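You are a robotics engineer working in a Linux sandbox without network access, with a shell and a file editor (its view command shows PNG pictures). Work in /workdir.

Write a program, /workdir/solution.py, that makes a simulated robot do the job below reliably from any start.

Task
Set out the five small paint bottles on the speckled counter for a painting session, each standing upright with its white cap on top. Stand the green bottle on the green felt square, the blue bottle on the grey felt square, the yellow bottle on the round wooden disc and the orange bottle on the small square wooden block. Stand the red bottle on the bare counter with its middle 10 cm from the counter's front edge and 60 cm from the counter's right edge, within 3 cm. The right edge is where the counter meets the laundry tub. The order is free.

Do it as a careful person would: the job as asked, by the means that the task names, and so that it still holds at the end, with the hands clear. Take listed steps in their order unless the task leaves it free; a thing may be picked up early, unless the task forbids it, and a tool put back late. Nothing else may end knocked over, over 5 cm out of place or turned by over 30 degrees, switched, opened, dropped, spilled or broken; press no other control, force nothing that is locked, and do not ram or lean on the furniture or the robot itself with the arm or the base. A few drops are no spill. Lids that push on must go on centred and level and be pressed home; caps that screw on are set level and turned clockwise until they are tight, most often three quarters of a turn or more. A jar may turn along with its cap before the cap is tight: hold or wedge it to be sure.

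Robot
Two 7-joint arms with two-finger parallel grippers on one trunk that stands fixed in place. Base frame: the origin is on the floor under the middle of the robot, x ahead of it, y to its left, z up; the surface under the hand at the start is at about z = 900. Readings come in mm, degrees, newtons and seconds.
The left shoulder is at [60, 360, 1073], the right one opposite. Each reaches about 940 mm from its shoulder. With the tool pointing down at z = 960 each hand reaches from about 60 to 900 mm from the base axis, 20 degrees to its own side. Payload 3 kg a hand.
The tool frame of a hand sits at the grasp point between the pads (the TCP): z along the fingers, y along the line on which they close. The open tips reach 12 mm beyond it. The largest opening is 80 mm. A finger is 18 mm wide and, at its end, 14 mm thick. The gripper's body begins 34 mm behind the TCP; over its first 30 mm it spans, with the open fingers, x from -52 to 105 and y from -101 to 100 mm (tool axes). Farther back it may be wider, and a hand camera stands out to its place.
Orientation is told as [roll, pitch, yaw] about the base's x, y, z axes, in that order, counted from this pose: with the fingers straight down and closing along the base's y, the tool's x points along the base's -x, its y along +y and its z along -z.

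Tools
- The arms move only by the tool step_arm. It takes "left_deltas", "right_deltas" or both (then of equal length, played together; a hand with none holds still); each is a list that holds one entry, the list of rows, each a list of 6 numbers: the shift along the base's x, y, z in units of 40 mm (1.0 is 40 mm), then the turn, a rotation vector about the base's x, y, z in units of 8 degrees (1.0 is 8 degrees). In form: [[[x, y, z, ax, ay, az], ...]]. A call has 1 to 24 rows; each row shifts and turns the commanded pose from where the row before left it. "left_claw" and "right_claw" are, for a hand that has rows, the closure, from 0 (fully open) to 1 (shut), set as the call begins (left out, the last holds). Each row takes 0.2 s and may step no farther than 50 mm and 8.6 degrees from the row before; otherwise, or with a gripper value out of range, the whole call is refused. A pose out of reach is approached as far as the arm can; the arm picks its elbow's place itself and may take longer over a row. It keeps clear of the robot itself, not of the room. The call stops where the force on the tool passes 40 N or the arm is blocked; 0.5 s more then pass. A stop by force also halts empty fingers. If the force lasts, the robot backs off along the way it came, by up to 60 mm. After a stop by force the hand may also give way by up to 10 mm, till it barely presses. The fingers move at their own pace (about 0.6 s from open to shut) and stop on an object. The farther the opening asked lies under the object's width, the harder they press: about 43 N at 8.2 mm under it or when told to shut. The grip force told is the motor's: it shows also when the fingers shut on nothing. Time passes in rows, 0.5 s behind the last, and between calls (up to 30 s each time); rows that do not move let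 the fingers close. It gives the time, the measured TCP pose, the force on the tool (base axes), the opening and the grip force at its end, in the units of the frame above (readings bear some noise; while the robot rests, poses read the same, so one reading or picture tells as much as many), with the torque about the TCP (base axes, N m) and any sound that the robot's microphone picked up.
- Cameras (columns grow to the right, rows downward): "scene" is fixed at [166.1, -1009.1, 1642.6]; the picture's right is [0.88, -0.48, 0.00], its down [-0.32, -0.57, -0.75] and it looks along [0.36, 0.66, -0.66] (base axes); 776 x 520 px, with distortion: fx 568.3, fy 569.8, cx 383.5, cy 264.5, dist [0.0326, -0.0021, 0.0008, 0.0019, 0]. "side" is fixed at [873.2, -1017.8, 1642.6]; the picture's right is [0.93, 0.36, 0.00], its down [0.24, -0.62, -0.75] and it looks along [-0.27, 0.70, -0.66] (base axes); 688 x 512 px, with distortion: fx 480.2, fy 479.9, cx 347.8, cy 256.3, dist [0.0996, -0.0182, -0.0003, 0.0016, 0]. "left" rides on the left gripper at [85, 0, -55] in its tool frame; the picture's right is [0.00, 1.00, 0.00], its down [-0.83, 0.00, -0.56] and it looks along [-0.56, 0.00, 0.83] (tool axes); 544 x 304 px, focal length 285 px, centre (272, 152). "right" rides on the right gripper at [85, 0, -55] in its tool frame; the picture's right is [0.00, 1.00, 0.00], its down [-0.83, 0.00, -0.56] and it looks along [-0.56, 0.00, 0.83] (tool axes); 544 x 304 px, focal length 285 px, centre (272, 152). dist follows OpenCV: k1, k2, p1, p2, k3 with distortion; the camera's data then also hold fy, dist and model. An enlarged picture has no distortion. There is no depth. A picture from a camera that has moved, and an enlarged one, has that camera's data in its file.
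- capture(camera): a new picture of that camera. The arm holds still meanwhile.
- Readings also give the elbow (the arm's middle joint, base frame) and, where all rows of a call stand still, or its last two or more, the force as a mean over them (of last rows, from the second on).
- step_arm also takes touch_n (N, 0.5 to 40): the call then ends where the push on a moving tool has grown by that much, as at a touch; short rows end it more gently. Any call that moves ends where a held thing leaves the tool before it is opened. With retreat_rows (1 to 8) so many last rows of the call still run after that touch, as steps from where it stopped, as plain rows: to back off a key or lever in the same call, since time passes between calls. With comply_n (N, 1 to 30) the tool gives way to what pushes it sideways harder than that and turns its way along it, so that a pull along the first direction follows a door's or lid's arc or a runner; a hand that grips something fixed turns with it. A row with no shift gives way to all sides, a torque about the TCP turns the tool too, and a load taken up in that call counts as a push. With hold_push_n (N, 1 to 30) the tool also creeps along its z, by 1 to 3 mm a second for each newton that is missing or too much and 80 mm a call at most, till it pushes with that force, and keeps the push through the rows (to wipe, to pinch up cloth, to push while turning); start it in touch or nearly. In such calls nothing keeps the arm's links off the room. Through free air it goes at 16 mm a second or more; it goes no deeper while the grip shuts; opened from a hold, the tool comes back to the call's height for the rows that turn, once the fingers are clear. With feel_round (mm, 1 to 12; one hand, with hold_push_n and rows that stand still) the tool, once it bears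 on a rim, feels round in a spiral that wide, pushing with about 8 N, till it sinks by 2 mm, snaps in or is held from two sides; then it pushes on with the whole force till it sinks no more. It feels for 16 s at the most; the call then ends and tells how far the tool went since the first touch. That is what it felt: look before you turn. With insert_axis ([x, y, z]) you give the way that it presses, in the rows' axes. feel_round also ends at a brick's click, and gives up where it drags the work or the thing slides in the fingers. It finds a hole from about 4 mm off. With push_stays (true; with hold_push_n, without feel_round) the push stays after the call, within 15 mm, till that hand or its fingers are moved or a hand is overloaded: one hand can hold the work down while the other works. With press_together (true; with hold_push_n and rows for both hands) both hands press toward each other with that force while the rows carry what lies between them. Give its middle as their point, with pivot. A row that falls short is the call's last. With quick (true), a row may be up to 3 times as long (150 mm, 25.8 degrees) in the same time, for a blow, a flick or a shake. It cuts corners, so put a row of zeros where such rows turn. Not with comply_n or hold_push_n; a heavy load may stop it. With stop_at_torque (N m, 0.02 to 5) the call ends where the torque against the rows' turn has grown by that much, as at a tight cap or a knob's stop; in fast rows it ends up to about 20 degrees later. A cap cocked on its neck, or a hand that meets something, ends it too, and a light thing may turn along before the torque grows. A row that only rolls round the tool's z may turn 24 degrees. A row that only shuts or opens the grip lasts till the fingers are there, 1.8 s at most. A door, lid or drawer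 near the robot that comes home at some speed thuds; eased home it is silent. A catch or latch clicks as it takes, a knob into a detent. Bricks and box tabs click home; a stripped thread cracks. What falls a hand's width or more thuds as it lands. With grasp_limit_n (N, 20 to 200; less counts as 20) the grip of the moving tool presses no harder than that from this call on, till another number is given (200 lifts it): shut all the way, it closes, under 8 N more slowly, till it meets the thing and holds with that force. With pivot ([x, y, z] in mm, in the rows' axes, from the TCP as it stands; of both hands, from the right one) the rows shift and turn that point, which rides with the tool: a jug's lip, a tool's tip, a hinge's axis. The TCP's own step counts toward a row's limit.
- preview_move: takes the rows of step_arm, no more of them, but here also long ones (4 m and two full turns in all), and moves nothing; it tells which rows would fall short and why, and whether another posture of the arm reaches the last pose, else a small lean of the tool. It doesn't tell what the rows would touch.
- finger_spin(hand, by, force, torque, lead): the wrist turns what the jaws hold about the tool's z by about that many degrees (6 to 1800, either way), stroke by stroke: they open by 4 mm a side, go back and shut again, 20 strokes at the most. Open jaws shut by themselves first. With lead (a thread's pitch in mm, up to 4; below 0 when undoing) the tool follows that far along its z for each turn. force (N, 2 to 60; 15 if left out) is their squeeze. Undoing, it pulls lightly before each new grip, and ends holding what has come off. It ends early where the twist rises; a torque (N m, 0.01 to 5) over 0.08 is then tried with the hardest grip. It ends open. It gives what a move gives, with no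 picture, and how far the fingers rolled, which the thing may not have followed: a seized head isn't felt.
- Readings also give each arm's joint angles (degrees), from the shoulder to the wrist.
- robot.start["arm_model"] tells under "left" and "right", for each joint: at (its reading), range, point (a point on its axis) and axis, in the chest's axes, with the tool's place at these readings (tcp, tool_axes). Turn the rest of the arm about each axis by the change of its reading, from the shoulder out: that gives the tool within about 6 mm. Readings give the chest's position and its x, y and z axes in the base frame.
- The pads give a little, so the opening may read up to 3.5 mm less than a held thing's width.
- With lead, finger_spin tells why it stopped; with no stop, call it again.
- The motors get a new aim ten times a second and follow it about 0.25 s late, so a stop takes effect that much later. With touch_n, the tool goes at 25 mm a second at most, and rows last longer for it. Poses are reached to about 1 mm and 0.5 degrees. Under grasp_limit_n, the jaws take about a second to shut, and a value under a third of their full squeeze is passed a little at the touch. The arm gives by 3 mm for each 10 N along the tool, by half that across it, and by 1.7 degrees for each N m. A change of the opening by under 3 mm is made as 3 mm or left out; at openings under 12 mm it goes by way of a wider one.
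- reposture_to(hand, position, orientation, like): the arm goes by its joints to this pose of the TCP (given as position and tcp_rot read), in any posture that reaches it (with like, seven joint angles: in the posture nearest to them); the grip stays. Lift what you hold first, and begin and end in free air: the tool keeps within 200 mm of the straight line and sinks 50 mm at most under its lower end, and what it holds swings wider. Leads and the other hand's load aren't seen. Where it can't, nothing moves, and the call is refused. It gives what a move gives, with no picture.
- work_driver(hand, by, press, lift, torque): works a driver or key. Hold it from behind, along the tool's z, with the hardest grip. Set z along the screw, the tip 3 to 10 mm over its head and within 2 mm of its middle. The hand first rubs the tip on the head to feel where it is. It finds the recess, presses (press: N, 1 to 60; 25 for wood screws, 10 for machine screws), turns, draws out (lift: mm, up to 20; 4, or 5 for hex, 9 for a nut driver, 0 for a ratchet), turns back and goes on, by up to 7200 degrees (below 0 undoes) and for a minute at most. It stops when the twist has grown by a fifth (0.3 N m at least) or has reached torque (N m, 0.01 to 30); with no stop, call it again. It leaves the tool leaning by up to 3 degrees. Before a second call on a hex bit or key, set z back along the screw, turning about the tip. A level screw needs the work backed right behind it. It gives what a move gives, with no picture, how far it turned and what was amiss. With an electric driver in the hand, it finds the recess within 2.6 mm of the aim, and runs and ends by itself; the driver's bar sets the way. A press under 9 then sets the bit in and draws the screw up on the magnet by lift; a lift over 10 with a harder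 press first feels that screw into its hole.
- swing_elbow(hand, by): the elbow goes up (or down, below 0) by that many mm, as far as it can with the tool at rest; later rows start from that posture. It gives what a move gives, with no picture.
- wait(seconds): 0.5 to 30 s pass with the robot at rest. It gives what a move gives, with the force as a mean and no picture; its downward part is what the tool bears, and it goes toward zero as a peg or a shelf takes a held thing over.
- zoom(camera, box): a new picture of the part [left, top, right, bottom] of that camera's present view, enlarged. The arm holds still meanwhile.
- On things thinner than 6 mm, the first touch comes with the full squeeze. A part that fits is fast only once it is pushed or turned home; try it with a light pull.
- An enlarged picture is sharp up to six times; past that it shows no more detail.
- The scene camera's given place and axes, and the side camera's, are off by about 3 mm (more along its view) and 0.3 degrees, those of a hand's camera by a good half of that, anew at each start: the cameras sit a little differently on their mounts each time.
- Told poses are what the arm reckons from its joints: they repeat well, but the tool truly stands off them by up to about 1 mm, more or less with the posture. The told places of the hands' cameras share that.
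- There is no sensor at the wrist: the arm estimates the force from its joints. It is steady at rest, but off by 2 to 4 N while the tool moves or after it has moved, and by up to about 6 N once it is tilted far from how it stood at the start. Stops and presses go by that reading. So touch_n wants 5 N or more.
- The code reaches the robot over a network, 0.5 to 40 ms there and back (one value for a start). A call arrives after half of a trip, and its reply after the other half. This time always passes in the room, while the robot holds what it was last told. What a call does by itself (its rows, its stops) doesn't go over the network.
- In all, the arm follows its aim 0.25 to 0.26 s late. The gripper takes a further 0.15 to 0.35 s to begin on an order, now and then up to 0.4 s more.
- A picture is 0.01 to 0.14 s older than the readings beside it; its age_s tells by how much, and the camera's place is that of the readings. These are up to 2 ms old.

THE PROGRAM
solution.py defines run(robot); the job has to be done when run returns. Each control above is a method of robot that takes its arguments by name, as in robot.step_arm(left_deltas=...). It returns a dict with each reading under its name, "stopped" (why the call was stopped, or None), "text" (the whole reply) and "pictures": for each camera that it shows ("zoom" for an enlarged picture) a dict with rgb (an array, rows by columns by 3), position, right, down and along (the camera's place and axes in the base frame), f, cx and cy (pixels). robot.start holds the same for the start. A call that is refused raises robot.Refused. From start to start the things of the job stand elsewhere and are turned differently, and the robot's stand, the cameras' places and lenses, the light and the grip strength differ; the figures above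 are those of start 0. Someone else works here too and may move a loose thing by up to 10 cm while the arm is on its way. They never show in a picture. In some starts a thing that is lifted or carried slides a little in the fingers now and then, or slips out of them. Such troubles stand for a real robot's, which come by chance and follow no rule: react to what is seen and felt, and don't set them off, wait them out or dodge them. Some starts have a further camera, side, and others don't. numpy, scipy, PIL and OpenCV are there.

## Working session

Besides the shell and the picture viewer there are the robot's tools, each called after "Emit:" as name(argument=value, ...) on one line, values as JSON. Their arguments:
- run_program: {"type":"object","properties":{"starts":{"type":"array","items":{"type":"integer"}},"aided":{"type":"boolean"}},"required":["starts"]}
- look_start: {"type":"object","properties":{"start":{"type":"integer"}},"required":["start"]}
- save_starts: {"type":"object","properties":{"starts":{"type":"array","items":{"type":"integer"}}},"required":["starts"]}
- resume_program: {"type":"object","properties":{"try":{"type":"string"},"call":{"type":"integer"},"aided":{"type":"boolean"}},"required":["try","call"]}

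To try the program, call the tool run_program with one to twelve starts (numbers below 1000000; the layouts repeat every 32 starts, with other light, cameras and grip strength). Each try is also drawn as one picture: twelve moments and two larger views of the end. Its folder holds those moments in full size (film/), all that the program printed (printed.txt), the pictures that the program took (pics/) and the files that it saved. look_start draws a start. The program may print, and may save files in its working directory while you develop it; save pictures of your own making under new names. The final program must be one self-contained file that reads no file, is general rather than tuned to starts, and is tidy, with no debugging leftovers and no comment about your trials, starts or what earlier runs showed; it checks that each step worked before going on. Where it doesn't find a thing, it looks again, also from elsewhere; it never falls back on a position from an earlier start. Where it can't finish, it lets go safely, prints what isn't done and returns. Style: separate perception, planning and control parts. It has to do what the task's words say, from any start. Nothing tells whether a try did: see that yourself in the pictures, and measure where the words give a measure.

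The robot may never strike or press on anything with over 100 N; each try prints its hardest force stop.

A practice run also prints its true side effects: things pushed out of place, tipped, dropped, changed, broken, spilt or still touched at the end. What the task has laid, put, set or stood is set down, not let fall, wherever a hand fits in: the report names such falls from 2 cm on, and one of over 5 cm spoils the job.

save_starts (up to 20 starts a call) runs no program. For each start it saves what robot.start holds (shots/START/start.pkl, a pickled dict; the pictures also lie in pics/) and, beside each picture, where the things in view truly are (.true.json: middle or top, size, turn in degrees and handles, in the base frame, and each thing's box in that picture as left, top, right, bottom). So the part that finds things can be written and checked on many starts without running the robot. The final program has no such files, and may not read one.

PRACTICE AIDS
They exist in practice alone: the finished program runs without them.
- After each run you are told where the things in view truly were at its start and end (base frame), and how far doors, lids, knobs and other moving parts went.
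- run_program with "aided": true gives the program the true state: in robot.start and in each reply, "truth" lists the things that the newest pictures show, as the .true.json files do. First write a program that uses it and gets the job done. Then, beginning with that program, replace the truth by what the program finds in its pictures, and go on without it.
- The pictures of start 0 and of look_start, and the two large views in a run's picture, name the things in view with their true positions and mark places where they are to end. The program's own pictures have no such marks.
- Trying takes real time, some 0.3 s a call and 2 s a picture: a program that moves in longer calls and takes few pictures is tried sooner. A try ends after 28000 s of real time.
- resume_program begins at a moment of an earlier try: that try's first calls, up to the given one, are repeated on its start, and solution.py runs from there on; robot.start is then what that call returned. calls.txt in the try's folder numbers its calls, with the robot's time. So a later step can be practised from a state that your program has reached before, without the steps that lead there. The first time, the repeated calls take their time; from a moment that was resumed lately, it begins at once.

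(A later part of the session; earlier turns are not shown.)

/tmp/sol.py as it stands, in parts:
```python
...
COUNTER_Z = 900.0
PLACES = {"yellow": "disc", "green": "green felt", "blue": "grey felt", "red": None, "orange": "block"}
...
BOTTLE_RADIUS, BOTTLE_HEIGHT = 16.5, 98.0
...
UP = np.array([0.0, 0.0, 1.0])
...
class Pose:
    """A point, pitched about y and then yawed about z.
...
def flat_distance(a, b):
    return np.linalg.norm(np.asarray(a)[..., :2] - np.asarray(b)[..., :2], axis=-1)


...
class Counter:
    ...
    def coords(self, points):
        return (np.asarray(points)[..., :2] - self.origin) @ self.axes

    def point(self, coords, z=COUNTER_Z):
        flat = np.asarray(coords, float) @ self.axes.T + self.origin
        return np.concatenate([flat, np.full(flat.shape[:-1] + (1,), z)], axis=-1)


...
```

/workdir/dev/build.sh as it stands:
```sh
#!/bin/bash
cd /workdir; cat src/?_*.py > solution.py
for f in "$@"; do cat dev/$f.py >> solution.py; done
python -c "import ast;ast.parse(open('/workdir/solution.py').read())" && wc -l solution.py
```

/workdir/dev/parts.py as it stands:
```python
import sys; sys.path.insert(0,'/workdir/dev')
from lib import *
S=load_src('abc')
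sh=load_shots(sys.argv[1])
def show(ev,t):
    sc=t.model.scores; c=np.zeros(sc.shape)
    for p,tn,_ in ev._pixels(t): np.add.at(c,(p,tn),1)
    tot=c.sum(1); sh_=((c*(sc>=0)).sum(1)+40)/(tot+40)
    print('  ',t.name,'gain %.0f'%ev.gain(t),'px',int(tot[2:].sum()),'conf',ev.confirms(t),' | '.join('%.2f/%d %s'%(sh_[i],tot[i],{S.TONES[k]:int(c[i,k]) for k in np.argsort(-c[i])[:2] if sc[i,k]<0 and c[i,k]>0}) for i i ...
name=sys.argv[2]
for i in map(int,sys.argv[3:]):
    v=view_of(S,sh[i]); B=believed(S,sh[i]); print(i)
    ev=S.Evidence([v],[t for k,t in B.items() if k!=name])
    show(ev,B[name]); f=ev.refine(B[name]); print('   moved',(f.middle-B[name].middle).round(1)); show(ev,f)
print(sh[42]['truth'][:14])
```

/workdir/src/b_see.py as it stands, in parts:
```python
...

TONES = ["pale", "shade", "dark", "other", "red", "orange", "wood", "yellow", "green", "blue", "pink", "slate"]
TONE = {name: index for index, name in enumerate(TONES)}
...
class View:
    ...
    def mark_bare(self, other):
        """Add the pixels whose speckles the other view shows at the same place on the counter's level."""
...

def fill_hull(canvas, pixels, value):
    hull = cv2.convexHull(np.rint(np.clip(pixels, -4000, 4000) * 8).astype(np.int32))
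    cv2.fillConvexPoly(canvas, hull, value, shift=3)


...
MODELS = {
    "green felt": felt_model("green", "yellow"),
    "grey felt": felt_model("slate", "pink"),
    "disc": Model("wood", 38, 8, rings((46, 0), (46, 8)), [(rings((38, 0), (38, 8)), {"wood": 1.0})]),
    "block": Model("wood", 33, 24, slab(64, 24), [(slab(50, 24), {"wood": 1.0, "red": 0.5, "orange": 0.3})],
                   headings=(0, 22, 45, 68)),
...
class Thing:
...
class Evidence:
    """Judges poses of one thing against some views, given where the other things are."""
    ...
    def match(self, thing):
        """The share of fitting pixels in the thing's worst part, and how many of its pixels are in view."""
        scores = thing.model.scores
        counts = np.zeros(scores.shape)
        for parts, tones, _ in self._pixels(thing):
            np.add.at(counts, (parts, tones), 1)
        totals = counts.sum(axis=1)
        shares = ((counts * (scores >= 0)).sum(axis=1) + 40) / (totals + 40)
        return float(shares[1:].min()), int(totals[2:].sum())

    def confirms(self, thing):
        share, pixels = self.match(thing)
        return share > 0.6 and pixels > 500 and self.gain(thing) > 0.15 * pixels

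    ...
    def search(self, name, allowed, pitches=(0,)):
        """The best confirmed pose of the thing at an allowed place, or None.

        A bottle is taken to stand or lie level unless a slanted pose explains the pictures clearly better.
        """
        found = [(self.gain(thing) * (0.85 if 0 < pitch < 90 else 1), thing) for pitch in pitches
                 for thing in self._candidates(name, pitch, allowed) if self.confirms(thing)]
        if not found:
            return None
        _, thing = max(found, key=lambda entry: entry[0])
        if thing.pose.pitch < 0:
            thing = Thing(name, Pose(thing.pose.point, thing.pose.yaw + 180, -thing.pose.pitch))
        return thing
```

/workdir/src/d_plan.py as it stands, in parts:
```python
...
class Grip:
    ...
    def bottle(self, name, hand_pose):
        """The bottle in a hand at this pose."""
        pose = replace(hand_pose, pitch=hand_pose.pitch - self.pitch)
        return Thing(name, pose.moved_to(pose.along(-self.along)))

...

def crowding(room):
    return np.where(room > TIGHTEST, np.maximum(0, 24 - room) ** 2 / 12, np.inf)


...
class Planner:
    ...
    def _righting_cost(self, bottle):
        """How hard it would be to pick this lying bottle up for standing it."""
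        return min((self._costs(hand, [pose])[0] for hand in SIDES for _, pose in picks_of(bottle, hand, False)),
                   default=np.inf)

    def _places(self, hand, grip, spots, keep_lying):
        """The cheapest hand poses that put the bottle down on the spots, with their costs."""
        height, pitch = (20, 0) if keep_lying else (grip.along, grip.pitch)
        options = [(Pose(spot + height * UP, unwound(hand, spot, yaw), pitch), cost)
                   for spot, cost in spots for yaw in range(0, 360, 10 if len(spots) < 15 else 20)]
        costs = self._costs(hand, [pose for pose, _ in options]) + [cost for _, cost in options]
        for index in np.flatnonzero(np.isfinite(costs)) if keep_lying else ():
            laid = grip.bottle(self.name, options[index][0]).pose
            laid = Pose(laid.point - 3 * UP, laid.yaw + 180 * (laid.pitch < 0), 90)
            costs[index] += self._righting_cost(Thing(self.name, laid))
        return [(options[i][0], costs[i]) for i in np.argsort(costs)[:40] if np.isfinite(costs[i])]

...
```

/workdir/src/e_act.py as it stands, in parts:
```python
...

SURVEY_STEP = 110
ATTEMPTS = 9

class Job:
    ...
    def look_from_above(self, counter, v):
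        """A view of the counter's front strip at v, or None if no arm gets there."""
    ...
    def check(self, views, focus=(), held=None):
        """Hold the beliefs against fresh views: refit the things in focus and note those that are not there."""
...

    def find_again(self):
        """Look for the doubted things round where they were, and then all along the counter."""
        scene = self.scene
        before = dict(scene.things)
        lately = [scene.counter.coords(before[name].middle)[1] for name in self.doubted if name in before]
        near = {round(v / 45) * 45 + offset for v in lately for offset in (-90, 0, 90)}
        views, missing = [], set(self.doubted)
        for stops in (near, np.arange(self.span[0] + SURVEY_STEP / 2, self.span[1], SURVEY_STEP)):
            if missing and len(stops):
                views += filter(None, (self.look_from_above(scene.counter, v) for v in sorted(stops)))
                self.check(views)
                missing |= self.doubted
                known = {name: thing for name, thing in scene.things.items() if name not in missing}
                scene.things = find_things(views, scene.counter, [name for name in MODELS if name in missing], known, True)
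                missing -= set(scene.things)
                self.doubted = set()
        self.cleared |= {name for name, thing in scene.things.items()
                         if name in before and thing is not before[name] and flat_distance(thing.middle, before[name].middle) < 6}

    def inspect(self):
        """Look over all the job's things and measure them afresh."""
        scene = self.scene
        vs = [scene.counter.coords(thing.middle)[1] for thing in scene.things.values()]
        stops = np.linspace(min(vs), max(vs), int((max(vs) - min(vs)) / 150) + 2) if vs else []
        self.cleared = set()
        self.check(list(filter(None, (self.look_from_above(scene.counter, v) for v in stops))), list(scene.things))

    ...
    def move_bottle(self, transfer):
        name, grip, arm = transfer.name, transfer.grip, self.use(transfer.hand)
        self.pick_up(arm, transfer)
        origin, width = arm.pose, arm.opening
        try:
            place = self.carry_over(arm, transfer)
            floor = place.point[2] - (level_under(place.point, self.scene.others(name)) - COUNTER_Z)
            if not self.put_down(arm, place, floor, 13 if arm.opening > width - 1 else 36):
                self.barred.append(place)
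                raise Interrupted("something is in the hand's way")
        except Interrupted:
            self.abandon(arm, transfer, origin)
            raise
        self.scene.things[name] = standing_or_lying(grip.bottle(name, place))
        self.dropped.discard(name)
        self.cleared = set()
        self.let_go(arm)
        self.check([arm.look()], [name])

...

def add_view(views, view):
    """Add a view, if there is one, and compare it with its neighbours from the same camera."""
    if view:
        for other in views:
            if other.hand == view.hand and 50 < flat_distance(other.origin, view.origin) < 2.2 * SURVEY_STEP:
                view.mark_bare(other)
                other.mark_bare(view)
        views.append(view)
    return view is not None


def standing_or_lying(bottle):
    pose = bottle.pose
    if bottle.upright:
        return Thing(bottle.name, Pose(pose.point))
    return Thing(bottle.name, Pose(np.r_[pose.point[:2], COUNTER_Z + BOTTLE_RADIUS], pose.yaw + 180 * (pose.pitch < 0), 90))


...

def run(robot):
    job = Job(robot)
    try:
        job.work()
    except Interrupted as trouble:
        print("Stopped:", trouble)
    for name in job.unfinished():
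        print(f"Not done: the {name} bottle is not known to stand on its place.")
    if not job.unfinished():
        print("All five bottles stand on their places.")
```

```bash
cd /workdir && python - <<'E'
import re
p='src/b_see.py'; s=open(p).read()
s=s.replace('''        """The share of fitting pixels in the thing's worst part, and how many of its pixels are in view."""''','''        """The share of fitting pixels in the thing's worst part, and how many of its pixels are in view.

        A part of which little shows is given the benefit of the doubt.
        """''')
s=s.replace('''        shares = ((counts * (scores >= 0)).sum(axis=1) + 40) / (totals + 40)
        return float(shares[1:].min()), int(totals[2:].sum())''','''        pixels = totals[2:].sum()
        benefit = 40 + 0.08 * pixels
        shares = ((counts * (scores >= 0)).sum(axis=1) + benefit) / (totals + benefit)
        return float(shares[1:].min()), int(pixels)''')
s=s.replace("return share > 0.6 and pixels > 500","return share > 0.65 and pixels > 500")
s=s.replace('''        _, thing = max(found, key=lambda entry: entry[0])
        if thing.pose.pitch < 0:
            thing = Thing(name, Pose(thing.pose.point, thing.pose.yaw + 180, -thing.pose.pitch))
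        return thing
''','''        _, thing = max(found, key=lambda entry: entry[0])
        if thing.is_bottle and thing.upright:
            return Thing(name, Pose(thing.middle - BOTTLE_HEIGHT / 2 * UP))
        if thing.pose.pitch < 0:
            return Thing(name, Pose(thing.pose.point, thing.pose.yaw + 180, -thing.pose.pitch))
        return thing


def find_things(views, counter, names, known, fallen_too=False):
    """The known things, with the named ones found anew or else left out.

    What is not found at first is tried again, since things hide and carry one another.
    """
    things = dict(known)
    for _ in range(2):
        for name in sorted(names, key=list(MODELS).index):
            things.pop(name, None)
            pitches = (0, 90, 65, 30) if fallen_too and name in PLACES else (0,)
            evidence = Evidence(views, list(things.values()))
            found = evidence.search(name, lambda point: 0 < counter.coords(point)[0] < 420, pitches)
            if found:
                things[name] = found
        names = set(names) - set(things) if set(names) & set(things) else ()
    return things
''')
s=s.replace('''def fill_hull(canvas, pixels, value):''','''def add_view(views, view):
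    """Add a view, if there is one, and compare it with its neighbours from the same camera."""
    if view:
        for other in views:
            if other.hand == view.hand and 50 < flat_distance(other.origin, view.origin) < 2.2 * SURVEY_STEP:
                view.mark_bare(other)
                other.mark_bare(view)
        views.append(view)
    return view is not None


def fill_hull(canvas, pixels, value):''')
s=s.replace('''TONES = ["pale"''','''SURVEY_STEP = 110   # between neighbouring views of the counter
TONES = ["pale"''')
open(p,'w').write(s)

p='src/e_act.py'; s=open(p).read()
a=s.index('def add_view'); b=s.index('def run(robot)')
s=s[:a]+s[b:]
s=s.replace("SURVEY_STEP = 110\n","")
a=s.index('    def find_again'); b=s.index('    def inspect')
s=s[:a]+'''    def find_again(self):
        """Look for the doubted things round where they were, and then all along the counter."""
        scene = self.scene
        lately = [scene.counter.coords(scene.things[name].middle)[1] for name in self.doubted & set(scene.things)]
        near = {round(v / 45) * 45 + offset for v in lately for offset in (-90, 0, 90)}
        views = []
        for stops in (near, np.arange(self.span[0] + SURVEY_STEP / 2, self.span[1], SURVEY_STEP)):
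            if self.doubted and len(stops):
                views += filter(None, (self.look_from_above(scene.counter, v) for v in sorted(stops)))
                unmoved = self.doubted & set(scene.things) - self.dropped
                self.doubted -= unmoved
                self.check(views, unmoved)
                self.cleared |= unmoved - self.doubted
                known = {name: thing for name, thing in scene.things.items() if name not in self.doubted}
                scene.things = find_things(views, scene.counter, self.doubted, known, fallen_too=True)
                self.doubted -= set(scene.things)
        self.doubted = set()

'''+s[b:]
s=s.replace("self.scene.things[name] = standing_or_lying(grip.bottle(name, place))","self.scene.things[name] = settled(grip.bottle(name, place))")
open(p,'w').write(s)

p='src/d_plan.py'; s=open(p).read()
s=s.replace('''def crowding(room):''','''def settled(bottle):
    """The bottle as it stands or lies once the hand has let go of it."""
    pose = bottle.pose
    if bottle.upright:
        return Thing(bottle.name, Pose(pose.point))
    return Thing(bottle.name, Pose(np.r_[pose.point[:2], COUNTER_Z + BOTTLE_RADIUS], pose.yaw + 180 * (pose.pitch < 0), 90))


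def crowding(room):''')
s=s.replace('''            laid = grip.bottle(self.name, options[index][0]).pose
            laid = Pose(laid.point - 3 * UP, laid.yaw + 180 * (laid.pitch < 0), 90)
            costs[index] += self._righting_cost(Thing(self.name, laid))
''','''            costs[index] += self._righting_cost(settled(grip.bottle(self.name, options[index][0])))
''')
open(p,'w').write(s)
E
dev/build.sh tail; python dev/parts.py 008_start0 green 18 19 20 21 | cut -c1-200 | head -12; python dev/parts.py 008_start0 blue 42 43 44 45 | cut -c1-200| head -12
```

```text
1377 solution.py
18
   green gain 4145 px 7190 conf True 1.00/1555 {} | 0.14/251 {'yellow': 236, 'other': 15} | 0.94/1765 {} | 0.86/2336 {'shade': 205} | 1.00/2838 {}
   moved [ 3.  -0.8  0. ]
   green gain 4470 px 7130 conf True 1.00/1600 {} | 0.51/248 {'other': 98} | 1.00/1800 {} | 0.74/2313 {'pale': 343} | 0.99/2769 {}
19
   green gain 875 px 1726 conf True 0.92/352 {} | 0.46/100 {'yellow': 45, 'other': 26} | 0.95/600 {} | 0.74/575 {'pale': 88} | 1.00/451 {}
   moved [ 3.7 -2.9  0. ]
   green gain 1070 px 1647 conf True 1.00/332 {} | 0.63/107 {'other': 49} | 1.00/604 {} | 0.70/570 {'pale': 107} | 1.00/366 {}
20
   green gain 1008 px 1708 conf True 0.97/296 {} | 0.33/87 {'yellow': 62, 'other': 22} | 0.94/508 {} | 0.82/530 {'shade': 51} | 1.00/583 {}
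   moved [ 3.8 -2.2  0. ]
   green gain 1176 px 1712 conf True 1.00/329 {} | 0.65/86 {'other': 38} | 1.00/516 {} | 0.70/528 {'pale': 117} | 1.00/582 {}
42
   blue gain 5348 px 7365 conf True 1.00/1094 {} | 0.14/254 {'other': 134, 'pink': 119} | 0.97/1833 {} | 0.84/2398 {'pale': 226} | 1.00/2880 {}
   moved [0.7 0.  0. ]
   blue gain 5440 px 7351 conf True 1.00/1090 {} | 0.18/245 {'other': 157, 'pink': 76} | 0.98/1840 {} | 0.83/2393 {'pale': 258} | 1.00/2873 {}
43
   blue gain 1496 px 1838 conf True 1.00/401 {} | 0.39/64 {'pink': 63} | 0.88/394 {'other': 35} | 0.86/574 {'pale': 67} | 0.98/806 {'blue': 20}
   moved [1.5 2.2 0. ]
   blue gain 1700 px 1861 conf True 1.00/430 {} | 0.51/66 {'other': 35, 'pink': 11} | 1.00/404 {} | 0.82/583 {'pale': 86} | 1.00/808 {}
44
   blue gain 1013 px 1356 conf True 1.00/98 {} | 0.66/27 {'pink': 21} | 0.72/168 {'pink': 52} | 0.70/440 {'pale': 74} | 0.93/721 {'blue': 52}
   moved [2.2 1.5 0. ]
   blue gain 1367 px 1358 conf True 1.00/173 {} | 0.69/34 {'pink': 15, 'pale': 6} | 0.94/177 {} | 0.81/435 {'slate': 44} | 1.00/712 {}
```

Emit:
run_program(starts=[0,1,2,3,5,6,7,14], aided=true)

```text
start 0: the program ran to its end; ended at 308 s after 222 calls; force stops 0; side effects: none; picture: runs/009_start0/film.png
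truly, at the start (base frame, mm): paint bottle middle [560.0, 156.0, 949.0], turned 81.0 degrees; felt patch middle [702.0, 265.0, 903.0], turned 2.0 degrees; paint bottle middle [720.0, 180.0, 949.0], turned 0.0 degrees; felt patch middle [586.0, 248.0, 903.0], turned -74.0 degrees; paint bottle middle [580.0, -250.0, 949.0], turned 0.0 degrees; wooden blank middle [631.0, -333.0, 904.0], turned 46.0 degrees; paint bottle middle [653.0, -243.0, 949.0], turned 62.0 degrees; printing block middle [630.0, 79.0, 912.0], turned -173.0 degrees; paint bottle middle [611.0, 14.0, 949.0], turned 166.0 degrees; dye counter top top [650.0, -160.0, 900.0], turned -90.0 degrees; hot plate dial middle [707.0, -370.0, 939.0], turned to 0.0 degrees (shut 0.0, open 160.0); magnifier light middle [612.0, 406.0, 969.0], turned -90.0 degrees; dye pot middle [860.0, -320.0, 1035.0], turned -90.0 degrees; magnifier light switch middle [612.0, 412.0, 920.0], turned to -10.0 degrees (shut -10.0, open 10.0); batik wax pot dial middle [802.0, 240.0, 932.0], turned to 0.0 degrees (shut 0.0, open 140.0); spare battery middle [730.0, 390.0, 925.0], turned 0.0 degrees
truly, at the end (base frame, mm): paint bottle middle [704.0, 264.0, 955.0], turned 81.0 degrees; felt patch middle [702.0, 265.0, 903.0], turned 2.0 degrees; paint bottle middle [587.0, 247.0, 955.0], turned -20.0 degrees; felt patch middle [586.0, 248.0, 903.0], turned -74.0 degrees; paint bottle middle [632.0, -332.0, 957.0], turned 19.0 degrees; wooden blank middle [631.0, -333.0, 904.0], turned 46.0 degrees; paint bottle middle [633.0, 77.0, 973.0], turned 92.0 degrees; printing block middle [630.0, 79.0, 912.0], turned -173.0 degrees; paint bottle middle [625.0, -178.0, 949.0], turned 166.0 degrees; dye counter top top [650.0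, -160.0, 900.0], turned -90.0 degrees; magnifier light middle [612.0, 406.0, 969.0], turned -90.0 degrees; magnifier light switch middle [612.0, 412.0, 920.0], turned to -10.0 degrees (shut -10.0, open 10.0); spare battery middle [730.0, 390.0, 925.0], turned 0.0 degrees; batik wax pot dial middle [802.0, 240.0, 932.0], turned to 0.0 degrees (shut 0.0, open 140.0); flat battery middle [730.0, 430.0, 925.0], turned 0.0 degrees; batik wax pot middle [885.0, 240.0, 955.0], turned -90.0 degrees
truly, parts that move: hot plate dial turns from 0 (shut) to 160 (open) degrees: 0 at the start, 0 to 0 on the way, 0 at the end; magnifier light switch turns from -10 (shut) to 10 (open) degrees: -10 at the start, -10 to -10 on the way, -10 at the end; batik wax pot dial turns from 0 (shut) to 140 (open) degrees: 0 at the start, 0 to 0 on the way, 0 at the end; ultrasonic cleaner start key slides from 0 (shut) to 3 (open) mm: -0 at the start, -0 to -0 on the way, -0 at the end; ultrasonic cleaner lid turns from 0 (shut) to 95 (open) degrees: -0 at the start, -0 to -0 on the way, -0 at the end; wool wash bottle pump slides from 0 (shut) to 16 (open) mm: -0 at the start, -0 to -0 on the way, -0 at the end; kettle switch turns from 0 (shut) to 14 (open) degrees: 0 at the start, 0 to 0 on the way, 0 at the end; dye tools drawer slides from 0 (shut) to 328 (open) mm: 0 at the start, 0 to 0 on the way, 0 at the end
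Interrupted: not where expected: block
Interrupted: not where expected: green
All five bottles stand on their places.
calls 222 shots 58 clock 307.7 cpu 41

start 1: the program ran to its end; ended at 226 s after 167 calls; force stops 0; side effects: none; picture: runs/009_start1/film.png
truly, at the start (base frame, mm): paint bottle middle [580.0, 155.0, 949.0], turned 109.0 degrees; felt patch middle [740.0, 282.0, 903.0], turned 121.0 degrees; paint bottle middle [706.0, 176.0, 949.0], turned -75.0 degrees; felt patch middle [579.0, 263.0, 903.0], turned 109.0 degrees; paint bottle middle [588.0, -224.0, 949.0], turned -44.0 degrees; wooden blank middle [599.0, -376.0, 904.0], turned -4.0 degrees; paint bottle middle [681.0, -231.0, 949.0], turned 55.0 degrees; printing block middle [627.0, 66.0, 912.0], turned 161.0 degrees; paint bottle middle [645.0, -32.0, 949.0], turned 159.0 degrees; dye counter top top [650.0, -160.0, 900.0], turned -90.0 degrees; hot plate dial middle [707.0, -370.0, 939.0], turned to 0.0 degrees (shut 0.0, open 160.0); dye pot middle [860.0, -320.0, 1035.0], turned -90.0 degrees; dye jug middle [620.0, -520.0, 972.0], turned -90.0 degrees; magnifier light middle [612.0, 406.0, 969.0], turned -90.0 degrees; magnifier light switch middle [612.0, 412.0, 920.0], turned to -10.0 degrees (shut -10.0, open 10.0); hot plate middle [852.0, -320.0, 941.0], turned -90.0 degrees
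truly, at the end (base frame, mm): paint bottle middle [743.0, 282.0, 955.0], turned 107.0 degrees; felt patch middle [740.0, 282.0, 903.0], turned 121.0 degrees; paint bottle middle [579.0, 265.0, 955.0], turned -71.0 degrees; felt patch middle [579.0, 263.0, 903.0], turned 109.0 degrees; paint bottle middle [599.0, -376.0, 957.0], turned -134.0 degrees; wooden blank middle [599.0, -376.0, 904.0], turned -4.0 degrees; paint bottle middle [630.0, 65.0, 973.0], turned 58.0 degrees; printing block middle [627.0, 66.0, 912.0], turned 161.0 degrees; paint bottle middle [626.0, -179.0, 949.0], turned 159.0 degrees; dye counter top top [650.0, -160.0, 900.0], turned -90.0 degrees; magnifier light middle [612.0, 406.0, 969.0], turned -90.0 degrees; magnifier light switch middle [612.0, 412.0, 920.0], turned to -10.0 degrees (shut -10.0, open 10.0); spare battery middle [730.0, 390.0, 925.0], turned 0.0 degrees; flat battery middle [730.0, 430.0, 925.0], turned 0.0 degrees; batik wax pot dial middle [802.0, 240.0, 932.0], turned to 0.0 degrees (shut 0.0, open 140.0); batik wax pot middle [885.0, 240.0, 955.0], turned -90.0 degrees
truly, parts that move: hot plate dial turns from 0 (shut) to 160 (open) degrees: 0 at the start, 0 to 0 on the way, 0 at the end; magnifier light switch turns from -10 (shut) to 10 (open) degrees: -10 at the start, -10 to -10 on the way, -10 at the end; batik wax pot dial turns from 0 (shut) to 140 (open) degrees: 0 at the start, 0 to 0 on the way, 0 at the end; ultrasonic cleaner start key slides from 0 (shut) to 3 (open) mm: -0 at the start, -0 to -0 on the way, -0 at the end; ultrasonic cleaner lid turns from 0 (shut) to 95 (open) degrees: -0 at the start, -0 to -0 on the way, -0 at the end; kettle switch turns from 0 (shut) to 14 (open) degrees: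 0 at the start, 0 to 0 on the way, 0 at the end; wool wash bottle pump slides from 0 (shut) to 16 (open) mm: -0 at the start, -0 to -0 on the way, -0 at the end
All five bottles stand on their places.
calls 167 shots 46 clock 226.3 cpu 37

start 2: the program ran to its end; ended at 284 s after 204 calls; force stops 0; side effects: none; picture: runs/009_start2/film.png
truly, at the start (base frame, mm): paint bottle middle [548.0, 235.0, 949.0], turned 156.0 degrees; felt patch middle [680.0, 320.0, 903.0], turned 0.0 degrees; paint bottle middle [670.0, 230.0, 949.0], turned 0.0 degrees; felt patch middle [555.0, 326.0, 903.0], turned -61.0 degrees; paint bottle middle [548.0, -160.0, 949.0], turned 169.0 degrees; wooden blank middle [533.0, -298.0, 904.0], turned 50.0 degrees; paint bottle middle [620.0, -190.0, 949.0], turned 0.0 degrees; printing block middle [688.0, -74.0, 912.0], turned 1.0 degrees; paint bottle middle [590.0, 54.0, 949.0], turned 52.0 degrees; dye counter top top [600.0, -110.0, 900.0], turned -90.0 degrees; magnifier light middle [562.0, 456.0, 969.0], turned -90.0 degrees; batik wax pot dial middle [752.0, 290.0, 932.0], turned to 0.0 degrees (shut 0.0, open 140.0); spare battery middle [680.0, 440.0, 925.0], turned 0.0 degrees; hot plate dial middle [657.0, -320.0, 939.0], turned to 0.0 degrees (shut 0.0, open 160.0); magnifier light switch middle [562.0, 462.0, 920.0], turned to -10.0 degrees (shut -10.0, open 10.0); dye pot middle [810.0, -270.0, 1035.0], turned -90.0 degrees
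truly, at the end (base frame, mm): paint bottle middle [680.0, 319.0, 955.0], turned 157.0 degrees; felt patch middle [680.0, 320.0, 903.0], turned 0.0 degrees; paint bottle middle [556.0, 325.0, 955.0], turned 34.0 degrees; felt patch middle [555.0, 326.0, 903.0], turned -61.0 degrees; paint bottle middle [534.0, -298.0, 957.0], turned 173.0 degrees; wooden blank middle [533.0, -298.0, 904.0], turned 50.0 degrees; paint bottle middle [689.0, -73.0, 973.0], turned 54.0 degrees; printing block middle [688.0, -74.0, 912.0], turned 1.0 degrees; paint bottle middle [576.0, -129.0, 949.0], turned 52.0 degrees; dye counter top top [600.0, -110.0, 900.0], turned -90.0 degrees; magnifier light middle [562.0, 456.0, 969.0], turned -90.0 degrees; magnifier light switch middle [562.0, 462.0, 920.0], turned to -10.0 degrees (shut -10.0, open 10.0); spare battery middle [680.0, 440.0, 925.0], turned 0.0 degrees; batik wax pot dial middle [752.0, 290.0, 932.0], turned to 0.0 degrees (shut 0.0, open 140.0); flat battery middle [680.0, 480.0, 925.0], turned 0.0 degrees; batik wax pot middle [835.0, 290.0, 955.0], turned -90.0 degrees
truly, parts that move: batik wax pot dial turns from 0 (shut) to 140 (open) degrees: 0 at the start, 0 to 0 on the way, 0 at the end; hot plate dial turns from 0 (shut) to 160 (open) degrees: 0 at the start, 0 to 0 on the way, 0 at the end; magnifier light switch turns from -10 (shut) to 10 (open) degrees: -10 at the start, -10 to -10 on the way, -10 at the end; ultrasonic cleaner start key slides from 0 (shut) to 3 (open) mm: -0 at the start, -0 to -0 on the way, -0 at the end; ultrasonic cleaner lid turns from 0 (shut) to 95 (open) degrees: -0 at the start, -0 to -0 on the way, -0 at the end; wool wash bottle pump slides from 0 (shut) to 16 (open) mm: -0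 at the start, -0 to -0 on the way, -0 at the end; kettle switch turns from 0 (shut) to 14 (open) degrees: 0 at the start, 0 to 0 on the way, 0 at the end; kettle lid turns from 0 (shut) to 82 (open) degrees: -0 at the start, -0 to -0 on the way, -0 at the end
Interrupted: not where expected: green
All five bottles stand on their places.
calls 204 shots 52 clock 283.6 cpu 37

start 3: the program ran to its end; ended at 233 s after 162 calls; force stops 0; side effects: none; picture: runs/009_start3/film.png
truly, at the start (base frame, mm): paint bottle middle [530.0, 270.0, 949.0], turned 0.0 degrees; felt patch middle [669.0, 362.0, 903.0], turned 10.0 degrees; paint bottle middle [670.0, 280.0, 949.0], turned 0.0 degrees; felt patch middle [538.0, 356.0, 903.0], turned 70.0 degrees; paint bottle middle [540.0, -135.0, 949.0], turned 78.0 degrees; wooden blank middle [538.0, -227.0, 904.0], turned 151.0 degrees; paint bottle middle [620.0, -140.0, 949.0], turned 0.0 degrees; printing block middle [515.0, 183.0, 912.0], turned 0.0 degrees; paint bottle middle [563.0, 116.0, 949.0], turned -19.0 degrees; dye counter top top [600.0, -60.0, 900.0], turned -90.0 degrees; hot plate dial middle [657.0, -270.0, 939.0], turned to 0.0 degrees (shut 0.0, open 160.0); dye pot middle [810.0, -220.0, 1035.0], turned -90.0 degrees; dye jug middle [570.0, -420.0, 972.0], turned -90.0 degrees; hot plate middle [802.0, -220.0, 941.0], turned -90.0 degrees; ultrasonic cleaner start key middle [754.0, 60.0, 942.0], slid to -0.0 (shut 0.0, open 3.0); magnifier light middle [562.0, 506.0, 969.0], turned -90.0 degrees
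truly, at the end (base frame, mm): paint bottle middle [670.0, 362.0, 955.0], turned 0.0 degrees; felt patch middle [669.0, 362.0, 903.0], turned 10.0 degrees; paint bottle middle [540.0, 356.0, 955.0], turned -10.0 degrees; felt patch middle [538.0, 356.0, 903.0], turned 70.0 degrees; paint bottle middle [539.0, -228.0, 957.0], turned 78.0 degrees; wooden blank middle [538.0, -227.0, 904.0], turned 151.0 degrees; paint bottle middle [518.0, 183.0, 973.0], turned 0.0 degrees; printing block middle [515.0, 183.0, 912.0], turned 0.0 degrees; paint bottle middle [582.0, -76.0, 949.0], turned -20.0 degrees; dye counter top top [600.0, -60.0, 900.0], turned -90.0 degrees; magnifier light middle [562.0, 506.0, 969.0], turned -90.0 degrees; magnifier light switch middle [562.0, 512.0, 920.0], turned to -10.0 degrees (shut -10.0, open 10.0); spare battery middle [680.0, 490.0, 925.0], turned 0.0 degrees; batik wax pot dial middle [752.0, 340.0, 932.0], turned to 0.0 degrees (shut 0.0, open 140.0); flat battery middle [680.0, 530.0, 925.0], turned 0.0 degrees; batik wax pot middle [835.0, 340.0, 955.0], turned -90.0 degrees
truly, parts that move: hot plate dial turns from 0 (shut) to 160 (open) degrees: 0 at the start, 0 to 0 on the way, 0 at the end; ultrasonic cleaner start key slides from 0 (shut) to 3 (open) mm: -0 at the start, -0 to -0 on the way, -0 at the end; batik wax pot dial turns from 0 (shut) to 140 (open) degrees: 0 at the start, 0 to 0 on the way, 0 at the end; magnifier light switch turns from -10 (shut) to 10 (open) degrees: -10 at the start, -10 to -10 on the way, -10 at the end; wool wash bottle pump slides from 0 (shut) to 16 (open) mm: -0 at the start, -0 to -0 on the way, -0 at the end; kettle switch turns from 0 (shut) to 14 (open) degrees: 0 at the start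, 0 to 0 on the way, 0 at the end; kettle lid turns from 0 (shut) to 82 (open) degrees: -0 at the start, -0 to -0 on the way, -0 at the end; ultrasonic cleaner lid turns from 0 (shut) to 95 (open) degrees: -0 at the start, -0 to -0 on the way, -0 at the end
All five bottles stand on their places.
calls 162 shots 43 clock 233.1 cpu 35

start 5: the program ran to its end; ended at 231 s after 163 calls; force stops 0; side effects: none; picture: runs/009_start5/film.png
truly, at the start (base frame, mm): paint bottle middle [570.0, 295.0, 949.0], turned 172.0 degrees; felt patch middle [742.0, 390.0, 903.0], turned 119.0 degrees; paint bottle middle [723.0, 298.0, 949.0], turned 101.0 degrees; felt patch middle [582.0, 396.0, 903.0], turned -86.0 degrees; paint bottle middle [571.0, -127.0, 949.0], turned 46.0 degrees; wooden blank middle [612.0, -261.0, 904.0], turned -68.0 degrees; paint bottle middle [655.0, -142.0, 949.0], turned -128.0 degrees; printing block middle [656.0, -14.0, 912.0], turned 84.0 degrees; paint bottle middle [630.0, 158.0, 949.0], turned 157.0 degrees; dye counter top top [650.0, -60.0, 900.0], turned -90.0 degrees; magnifier light middle [612.0, 506.0, 969.0], turned -90.0 degrees; magnifier light switch middle [612.0, 512.0, 920.0], turned to -10.0 degrees (shut -10.0, open 10.0); hot plate dial middle [707.0, -270.0, 939.0], turned to 0.0 degrees (shut 0.0, open 160.0); dye jug middle [620.0, -420.0, 972.0], turned -90.0 degrees; batik wax pot dial middle [802.0, 340.0, 932.0], turned to 0.0 degrees (shut 0.0, open 140.0); spare battery middle [730.0, 490.0, 925.0], turned 0.0 degrees
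truly, at the end (base frame, mm): paint bottle middle [743.0, 391.0, 955.0], turned 172.0 degrees; felt patch middle [742.0, 390.0, 903.0], turned 119.0 degrees; paint bottle middle [582.0, 397.0, 955.0], turned 101.0 degrees; felt patch middle [582.0, 396.0, 903.0], turned -86.0 degrees; paint bottle middle [613.0, -262.0, 957.0], turned 36.0 degrees; wooden blank middle [612.0, -261.0, 904.0], turned -68.0 degrees; paint bottle middle [658.0, -15.0, 973.0], turned -129.0 degrees; printing block middle [656.0, -14.0, 912.0], turned 84.0 degrees; paint bottle middle [626.0, -83.0, 949.0], turned -173.0 degrees; dye counter top top [650.0, -60.0, 900.0], turned -90.0 degrees; magnifier light middle [612.0, 506.0, 969.0], turned -90.0 degrees; magnifier light switch middle [612.0, 512.0, 920.0], turned to -10.0 degrees (shut -10.0, open 10.0); spare battery middle [730.0, 490.0, 925.0], turned 0.0 degrees; flat battery middle [730.0, 530.0, 925.0], turned 0.0 degrees; batik wax pot dial middle [802.0, 340.0, 932.0], turned to 0.0 degrees (shut 0.0, open 140.0); batik wax pot middle [885.0, 340.0, 955.0], turned -90.0 degrees
truly, parts that move: magnifier light switch turns from -10 (shut) to 10 (open) degrees: -10 at the start, -10 to -10 on the way, -10 at the end; hot plate dial turns from 0 (shut) to 160 (open) degrees: 0 at the start, 0 to 0 on the way, 0 at the end; batik wax pot dial turns from 0 (shut) to 140 (open) degrees: 0 at the start, 0 to 0 on the way, 0 at the end; ultrasonic cleaner start key slides from 0 (shut) to 3 (open) mm: -0 at the start, -0 to -0 on the way, -0 at the end; ultrasonic cleaner lid turns from 0 (shut) to 95 (open) degrees: -0 at the start, -0 to -0 on the way, -0 at the end; wool wash bottle pump slides from 0 (shut) to 16 (open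) mm: -0 at the start, -0 to -0 on the way, -0 at the end; kettle switch turns from 0 (shut) to 14 (open) degrees: 0 at the start, 0 to 0 on the way, 0 at the end; kettle lid turns from 0 (shut) to 82 (open) degrees: -0 at the start, -0 to -0 on the way, -0 at the end
All five bottles stand on their places.
calls 163 shots 43 clock 230.7 cpu 37

start 6: the program ran to its end; ended at 229 s after 163 calls; force stops 0; side effects: none; picture: runs/009_start6/film.png
truly, at the start (base frame, mm): paint bottle middle [534.0, 291.0, 949.0], turned 47.0 degrees; felt patch middle [603.0, 200.0, 903.0], turned -86.0 degrees; paint bottle middle [674.0, 291.0, 949.0], turned -128.0 degrees; felt patch middle [586.0, 379.0, 903.0], turned -179.0 degrees; paint bottle middle [539.0, -162.0, 949.0], turned -169.0 degrees; wooden blank middle [590.0, -250.0, 904.0], turned 0.0 degrees; paint bottle middle [622.0, -155.0, 949.0], turned -42.0 degrees; printing block middle [689.0, -4.0, 912.0], turned 16.0 degrees; paint bottle middle [578.0, 92.0, 949.0], turned 131.0 degrees; dye counter top top [600.0, -60.0, 900.0], turned -90.0 degrees; hot plate dial middle [657.0, -270.0, 939.0], turned to 0.0 degrees (shut 0.0, open 160.0); dye pot middle [810.0, -220.0, 1035.0], turned -90.0 degrees; dye jug middle [570.0, -420.0, 972.0], turned -90.0 degrees; magnifier light middle [562.0, 506.0, 969.0], turned -90.0 degrees; magnifier light switch middle [562.0, 512.0, 920.0], turned to -10.0 degrees (shut -10.0, open 10.0); hot plate middle [802.0, -220.0, 941.0], turned -90.0 degrees
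truly, at the end (base frame, mm): paint bottle middle [604.0, 200.0, 955.0], turned 47.0 degrees; felt patch middle [603.0, 200.0, 903.0], turned -86.0 degrees; paint bottle middle [587.0, 380.0, 955.0], turned -58.0 degrees; felt patch middle [586.0, 379.0, 903.0], turned -179.0 degrees; paint bottle middle [592.0, -249.0, 957.0], turned -169.0 degrees; wooden blank middle [590.0, -250.0, 904.0], turned 0.0 degrees; paint bottle middle [692.0, -3.0, 973.0], turned -42.0 degrees; printing block middle [689.0, -4.0, 912.0], turned 16.0 degrees; paint bottle middle [582.0, -84.0, 949.0], turned 131.0 degrees; dye counter top top [600.0, -60.0, 900.0], turned -90.0 degrees; magnifier light middle [562.0, 506.0, 969.0], turned -90.0 degrees; magnifier light switch middle [562.0, 512.0, 920.0], turned to -10.0 degrees (shut -10.0, open 10.0); spare battery middle [680.0, 490.0, 925.0], turned 0.0 degrees; batik wax pot dial middle [752.0, 340.0, 932.0], turned to 0.0 degrees (shut 0.0, open 140.0); flat battery middle [680.0, 530.0, 925.0], turned 0.0 degrees; batik wax pot middle [835.0, 340.0, 955.0], turned -90.0 degrees
truly, parts that move: hot plate dial turns from 0 (shut) to 160 (open) degrees: 0 at the start, 0 to 0 on the way, 0 at the end; magnifier light switch turns from -10 (shut) to 10 (open) degrees: -10 at the start, -10 to -10 on the way, -10 at the end; ultrasonic cleaner start key slides from 0 (shut) to 3 (open) mm: -0 at the start, -0 to -0 on the way, -0 at the end; batik wax pot dial turns from 0 (shut) to 140 (open) degrees: 0 at the start, 0 to 0 on the way, 0 at the end; wool wash bottle pump slides from 0 (shut) to 16 (open) mm: -0 at the start, -0 to -0 on the way, -0 at the end; kettle switch turns from 0 (shut) to 14 (open) degrees: 0 at the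 start, 0 to 0 on the way, 0 at the end; kettle lid turns from 0 (shut) to 82 (open) degrees: -0 at the start, -0 to -0 on the way, -0 at the end; ultrasonic cleaner lid turns from 0 (shut) to 95 (open) degrees: -0 at the start, -0 to -0 on the way, -0 at the end
All five bottles stand on their places.
calls 163 shots 43 clock 229.0 cpu 37

start 7: the program ran to its end; ended at 231 s after 161 calls; force stops 0; side effects: none; picture: runs/009_start7/film.png
truly, at the start (base frame, mm): paint bottle middle [530.0, 220.0, 949.0], turned 0.0 degrees; felt patch middle [671.0, 321.0, 903.0], turned 26.0 degrees; paint bottle middle [670.0, 230.0, 949.0], turned 0.0 degrees; felt patch middle [550.0, 320.0, 903.0], turned 0.0 degrees; paint bottle middle [530.0, -171.0, 949.0], turned 170.0 degrees; wooden blank middle [565.0, -308.0, 904.0], turned 113.0 degrees; paint bottle middle [615.0, -179.0, 949.0], turned 157.0 degrees; printing block middle [651.0, -56.0, 912.0], turned -79.0 degrees; paint bottle middle [597.0, 85.0, 949.0], turned -174.0 degrees; dye counter top top [600.0, -110.0, 900.0], turned -90.0 degrees; dye pot middle [810.0, -270.0, 1035.0], turned -90.0 degrees; hot plate dial middle [657.0, -320.0, 939.0], turned to 0.0 degrees (shut 0.0, open 160.0); ultrasonic cleaner start key middle [754.0, 10.0, 942.0], slid to -0.0 (shut 0.0, open 3.0); hot plate middle [802.0, -270.0, 941.0], turned -90.0 degrees; magnifier light middle [562.0, 456.0, 969.0], turned -90.0 degrees; magnifier light switch middle [562.0, 462.0, 920.0], turned to -10.0 degrees (shut -10.0, open 10.0)
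truly, at the end (base frame, mm): paint bottle middle [672.0, 322.0, 955.0], turned 0.0 degrees; felt patch middle [671.0, 321.0, 903.0], turned 26.0 degrees; paint bottle middle [550.0, 320.0, 955.0], turned 0.0 degrees; felt patch middle [550.0, 320.0, 903.0], turned 0.0 degrees; paint bottle middle [565.0, -307.0, 957.0], turned 160.0 degrees; wooden blank middle [565.0, -308.0, 904.0], turned 113.0 degrees; paint bottle middle [654.0, -54.0, 973.0], turned 156.0 degrees; printing block middle [651.0, -56.0, 912.0], turned -79.0 degrees; paint bottle middle [582.0, -131.0, 949.0], turned -175.0 degrees; dye counter top top [600.0, -110.0, 900.0], turned -90.0 degrees; magnifier light middle [562.0, 456.0, 969.0], turned -90.0 degrees; magnifier light switch middle [562.0, 462.0, 920.0], turned to -10.0 degrees (shut -10.0, open 10.0); spare battery middle [680.0, 440.0, 925.0], turned 0.0 degrees; batik wax pot dial middle [752.0, 290.0, 932.0], turned to 0.0 degrees (shut 0.0, open 140.0); flat battery middle [680.0, 480.0, 925.0], turned 0.0 degrees; batik wax pot middle [835.0, 290.0, 955.0], turned -90.0 degrees
truly, parts that move: hot plate dial turns from 0 (shut) to 160 (open) degrees: 0 at the start, 0 to 0 on the way, 0 at the end; ultrasonic cleaner start key slides from 0 (shut) to 3 (open) mm: -0 at the start, -0 to -0 on the way, -0 at the end; magnifier light switch turns from -10 (shut) to 10 (open) degrees: -10 at the start, -10 to -10 on the way, -10 at the end; batik wax pot dial turns from 0 (shut) to 140 (open) degrees: 0 at the start, 0 to 0 on the way, 0 at the end; ultrasonic cleaner lid turns from 0 (shut) to 95 (open) degrees: -0 at the start, -0 to -0 on the way, -0 at the end; wool wash bottle pump slides from 0 (shut) to 16 (open) mm: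 -0 at the start, -0 to -0 on the way, -0 at the end; kettle switch turns from 0 (shut) to 14 (open) degrees: 0 at the start, 0 to 0 on the way, 0 at the end; kettle lid turns from 0 (shut) to 82 (open) degrees: -0 at the start, -0 to -0 on the way, -0 at the end
All five bottles stand on their places.
calls 161 shots 42 clock 230.7 cpu 37

start 14: the program ran to its end; ended at 215 s after 158 calls; force stops 0; side effects: none; picture: runs/009_start14/film.png
truly, at the start (base frame, mm): paint bottle middle [495.0, -254.0, 949.0], turned -45.0 degrees; felt patch middle [666.0, -264.0, 903.0], turned 6.0 degrees; paint bottle middle [599.0, -323.0, 949.0], turned 40.0 degrees; felt patch middle [580.0, -198.0, 903.0], turned -45.0 degrees; paint bottle middle [212.0, -561.0, 949.0], turned 100.0 degrees; wooden blank middle [177.0, -679.0, 904.0], turned -29.0 degrees; paint bottle middle [246.0, -620.0, 949.0], turned -176.0 degrees; printing block middle [291.0, -453.0, 912.0], turned -130.0 degrees; paint bottle middle [396.0, -420.0, 949.0], turned 147.0 degrees; dye counter top top [311.0, -537.0, 900.0], turned -135.0 degrees; ultrasonic cleaner start key middle [505.0, -561.0, 942.0], slid to -0.0 (shut 0.0, open 3.0); ultrasonic cleaner lid middle [601.0, -586.0, 999.0], turned to -0.0 degrees (shut 0.0, open 95.0); magnifier light middle [685.0, -111.0, 969.0], turned -135.0 degrees; magnifier light switch middle [688.0, -105.0, 920.0], turned to -10.0 degrees (shut -10.0, open 10.0); ultrasonic cleaner middle [592.0, -578.0, 948.0], turned -135.0 degrees; dye pot middle [347.0, -799.0, 1035.0], turned -135.0 degrees
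truly, at the end (base frame, mm): paint bottle middle [667.0, -265.0, 955.0], turned -35.0 degrees; felt patch middle [666.0, -264.0, 903.0], turned 6.0 degrees; paint bottle middle [580.0, -198.0, 955.0], turned 40.0 degrees; felt patch middle [580.0, -198.0, 903.0], turned -45.0 degrees; paint bottle middle [178.0, -676.0, 957.0], turned -60.0 degrees; wooden blank middle [177.0, -679.0, 904.0], turned -29.0 degrees; paint bottle middle [292.0, -453.0, 973.0], turned -176.0 degrees; printing block middle [291.0, -453.0, 912.0], turned -130.0 degrees; paint bottle middle [285.0, -537.0, 949.0], turned 127.0 degrees; dye counter top top [311.0, -537.0, 900.0], turned -135.0 degrees; magnifier light middle [685.0, -111.0, 969.0], turned -135.0 degrees; magnifier light switch middle [688.0, -105.0, 920.0], turned to -10.0 degrees (shut -10.0, open 10.0); spare battery middle [757.0, -205.0, 925.0], turned -45.0 degrees; flat battery middle [785.0, -176.0, 925.0], turned -45.0 degrees; batik wax pot dial middle [702.0, -362.0, 932.0], turned to 0.0 degrees (shut 0.0, open 140.0); batik wax pot middle [760.0, -420.0, 955.0], turned -135.0 degrees
truly, parts that move: ultrasonic cleaner start key slides from 0 (shut) to 3 (open) mm: -0 at the start, -0 to -0 on the way, -0 at the end; ultrasonic cleaner lid turns from 0 (shut) to 95 (open) degrees: -0 at the start, -0 to -0 on the way, -0 at the end; magnifier light switch turns from -10 (shut) to 10 (open) degrees: -10 at the start, -10 to -10 on the way, -10 at the end; batik wax pot dial turns from 0 (shut) to 140 (open) degrees: 0 at the start, 0 to 0 on the way, 0 at the end; label printer print key slides from 0 (shut) to 3 (open) mm: -0 at the start, -0 to -0 on the way, -0 at the end; hot plate dial turns from 0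 (shut) to 160 (open) degrees: 0 at the start, 0 to 0 on the way, 0 at the end; wool wash bottle pump slides from 0 (shut) to 16 (open) mm: -0 at the start, -0 to -0 on the way, -0 at the end; kettle switch turns from 0 (shut) to 14 (open) degrees: 0 at the start, 0 to 0 on the way, 0 at the end
All five bottles stand on their places.
calls 158 shots 43 clock 215.0 cpu 35
```

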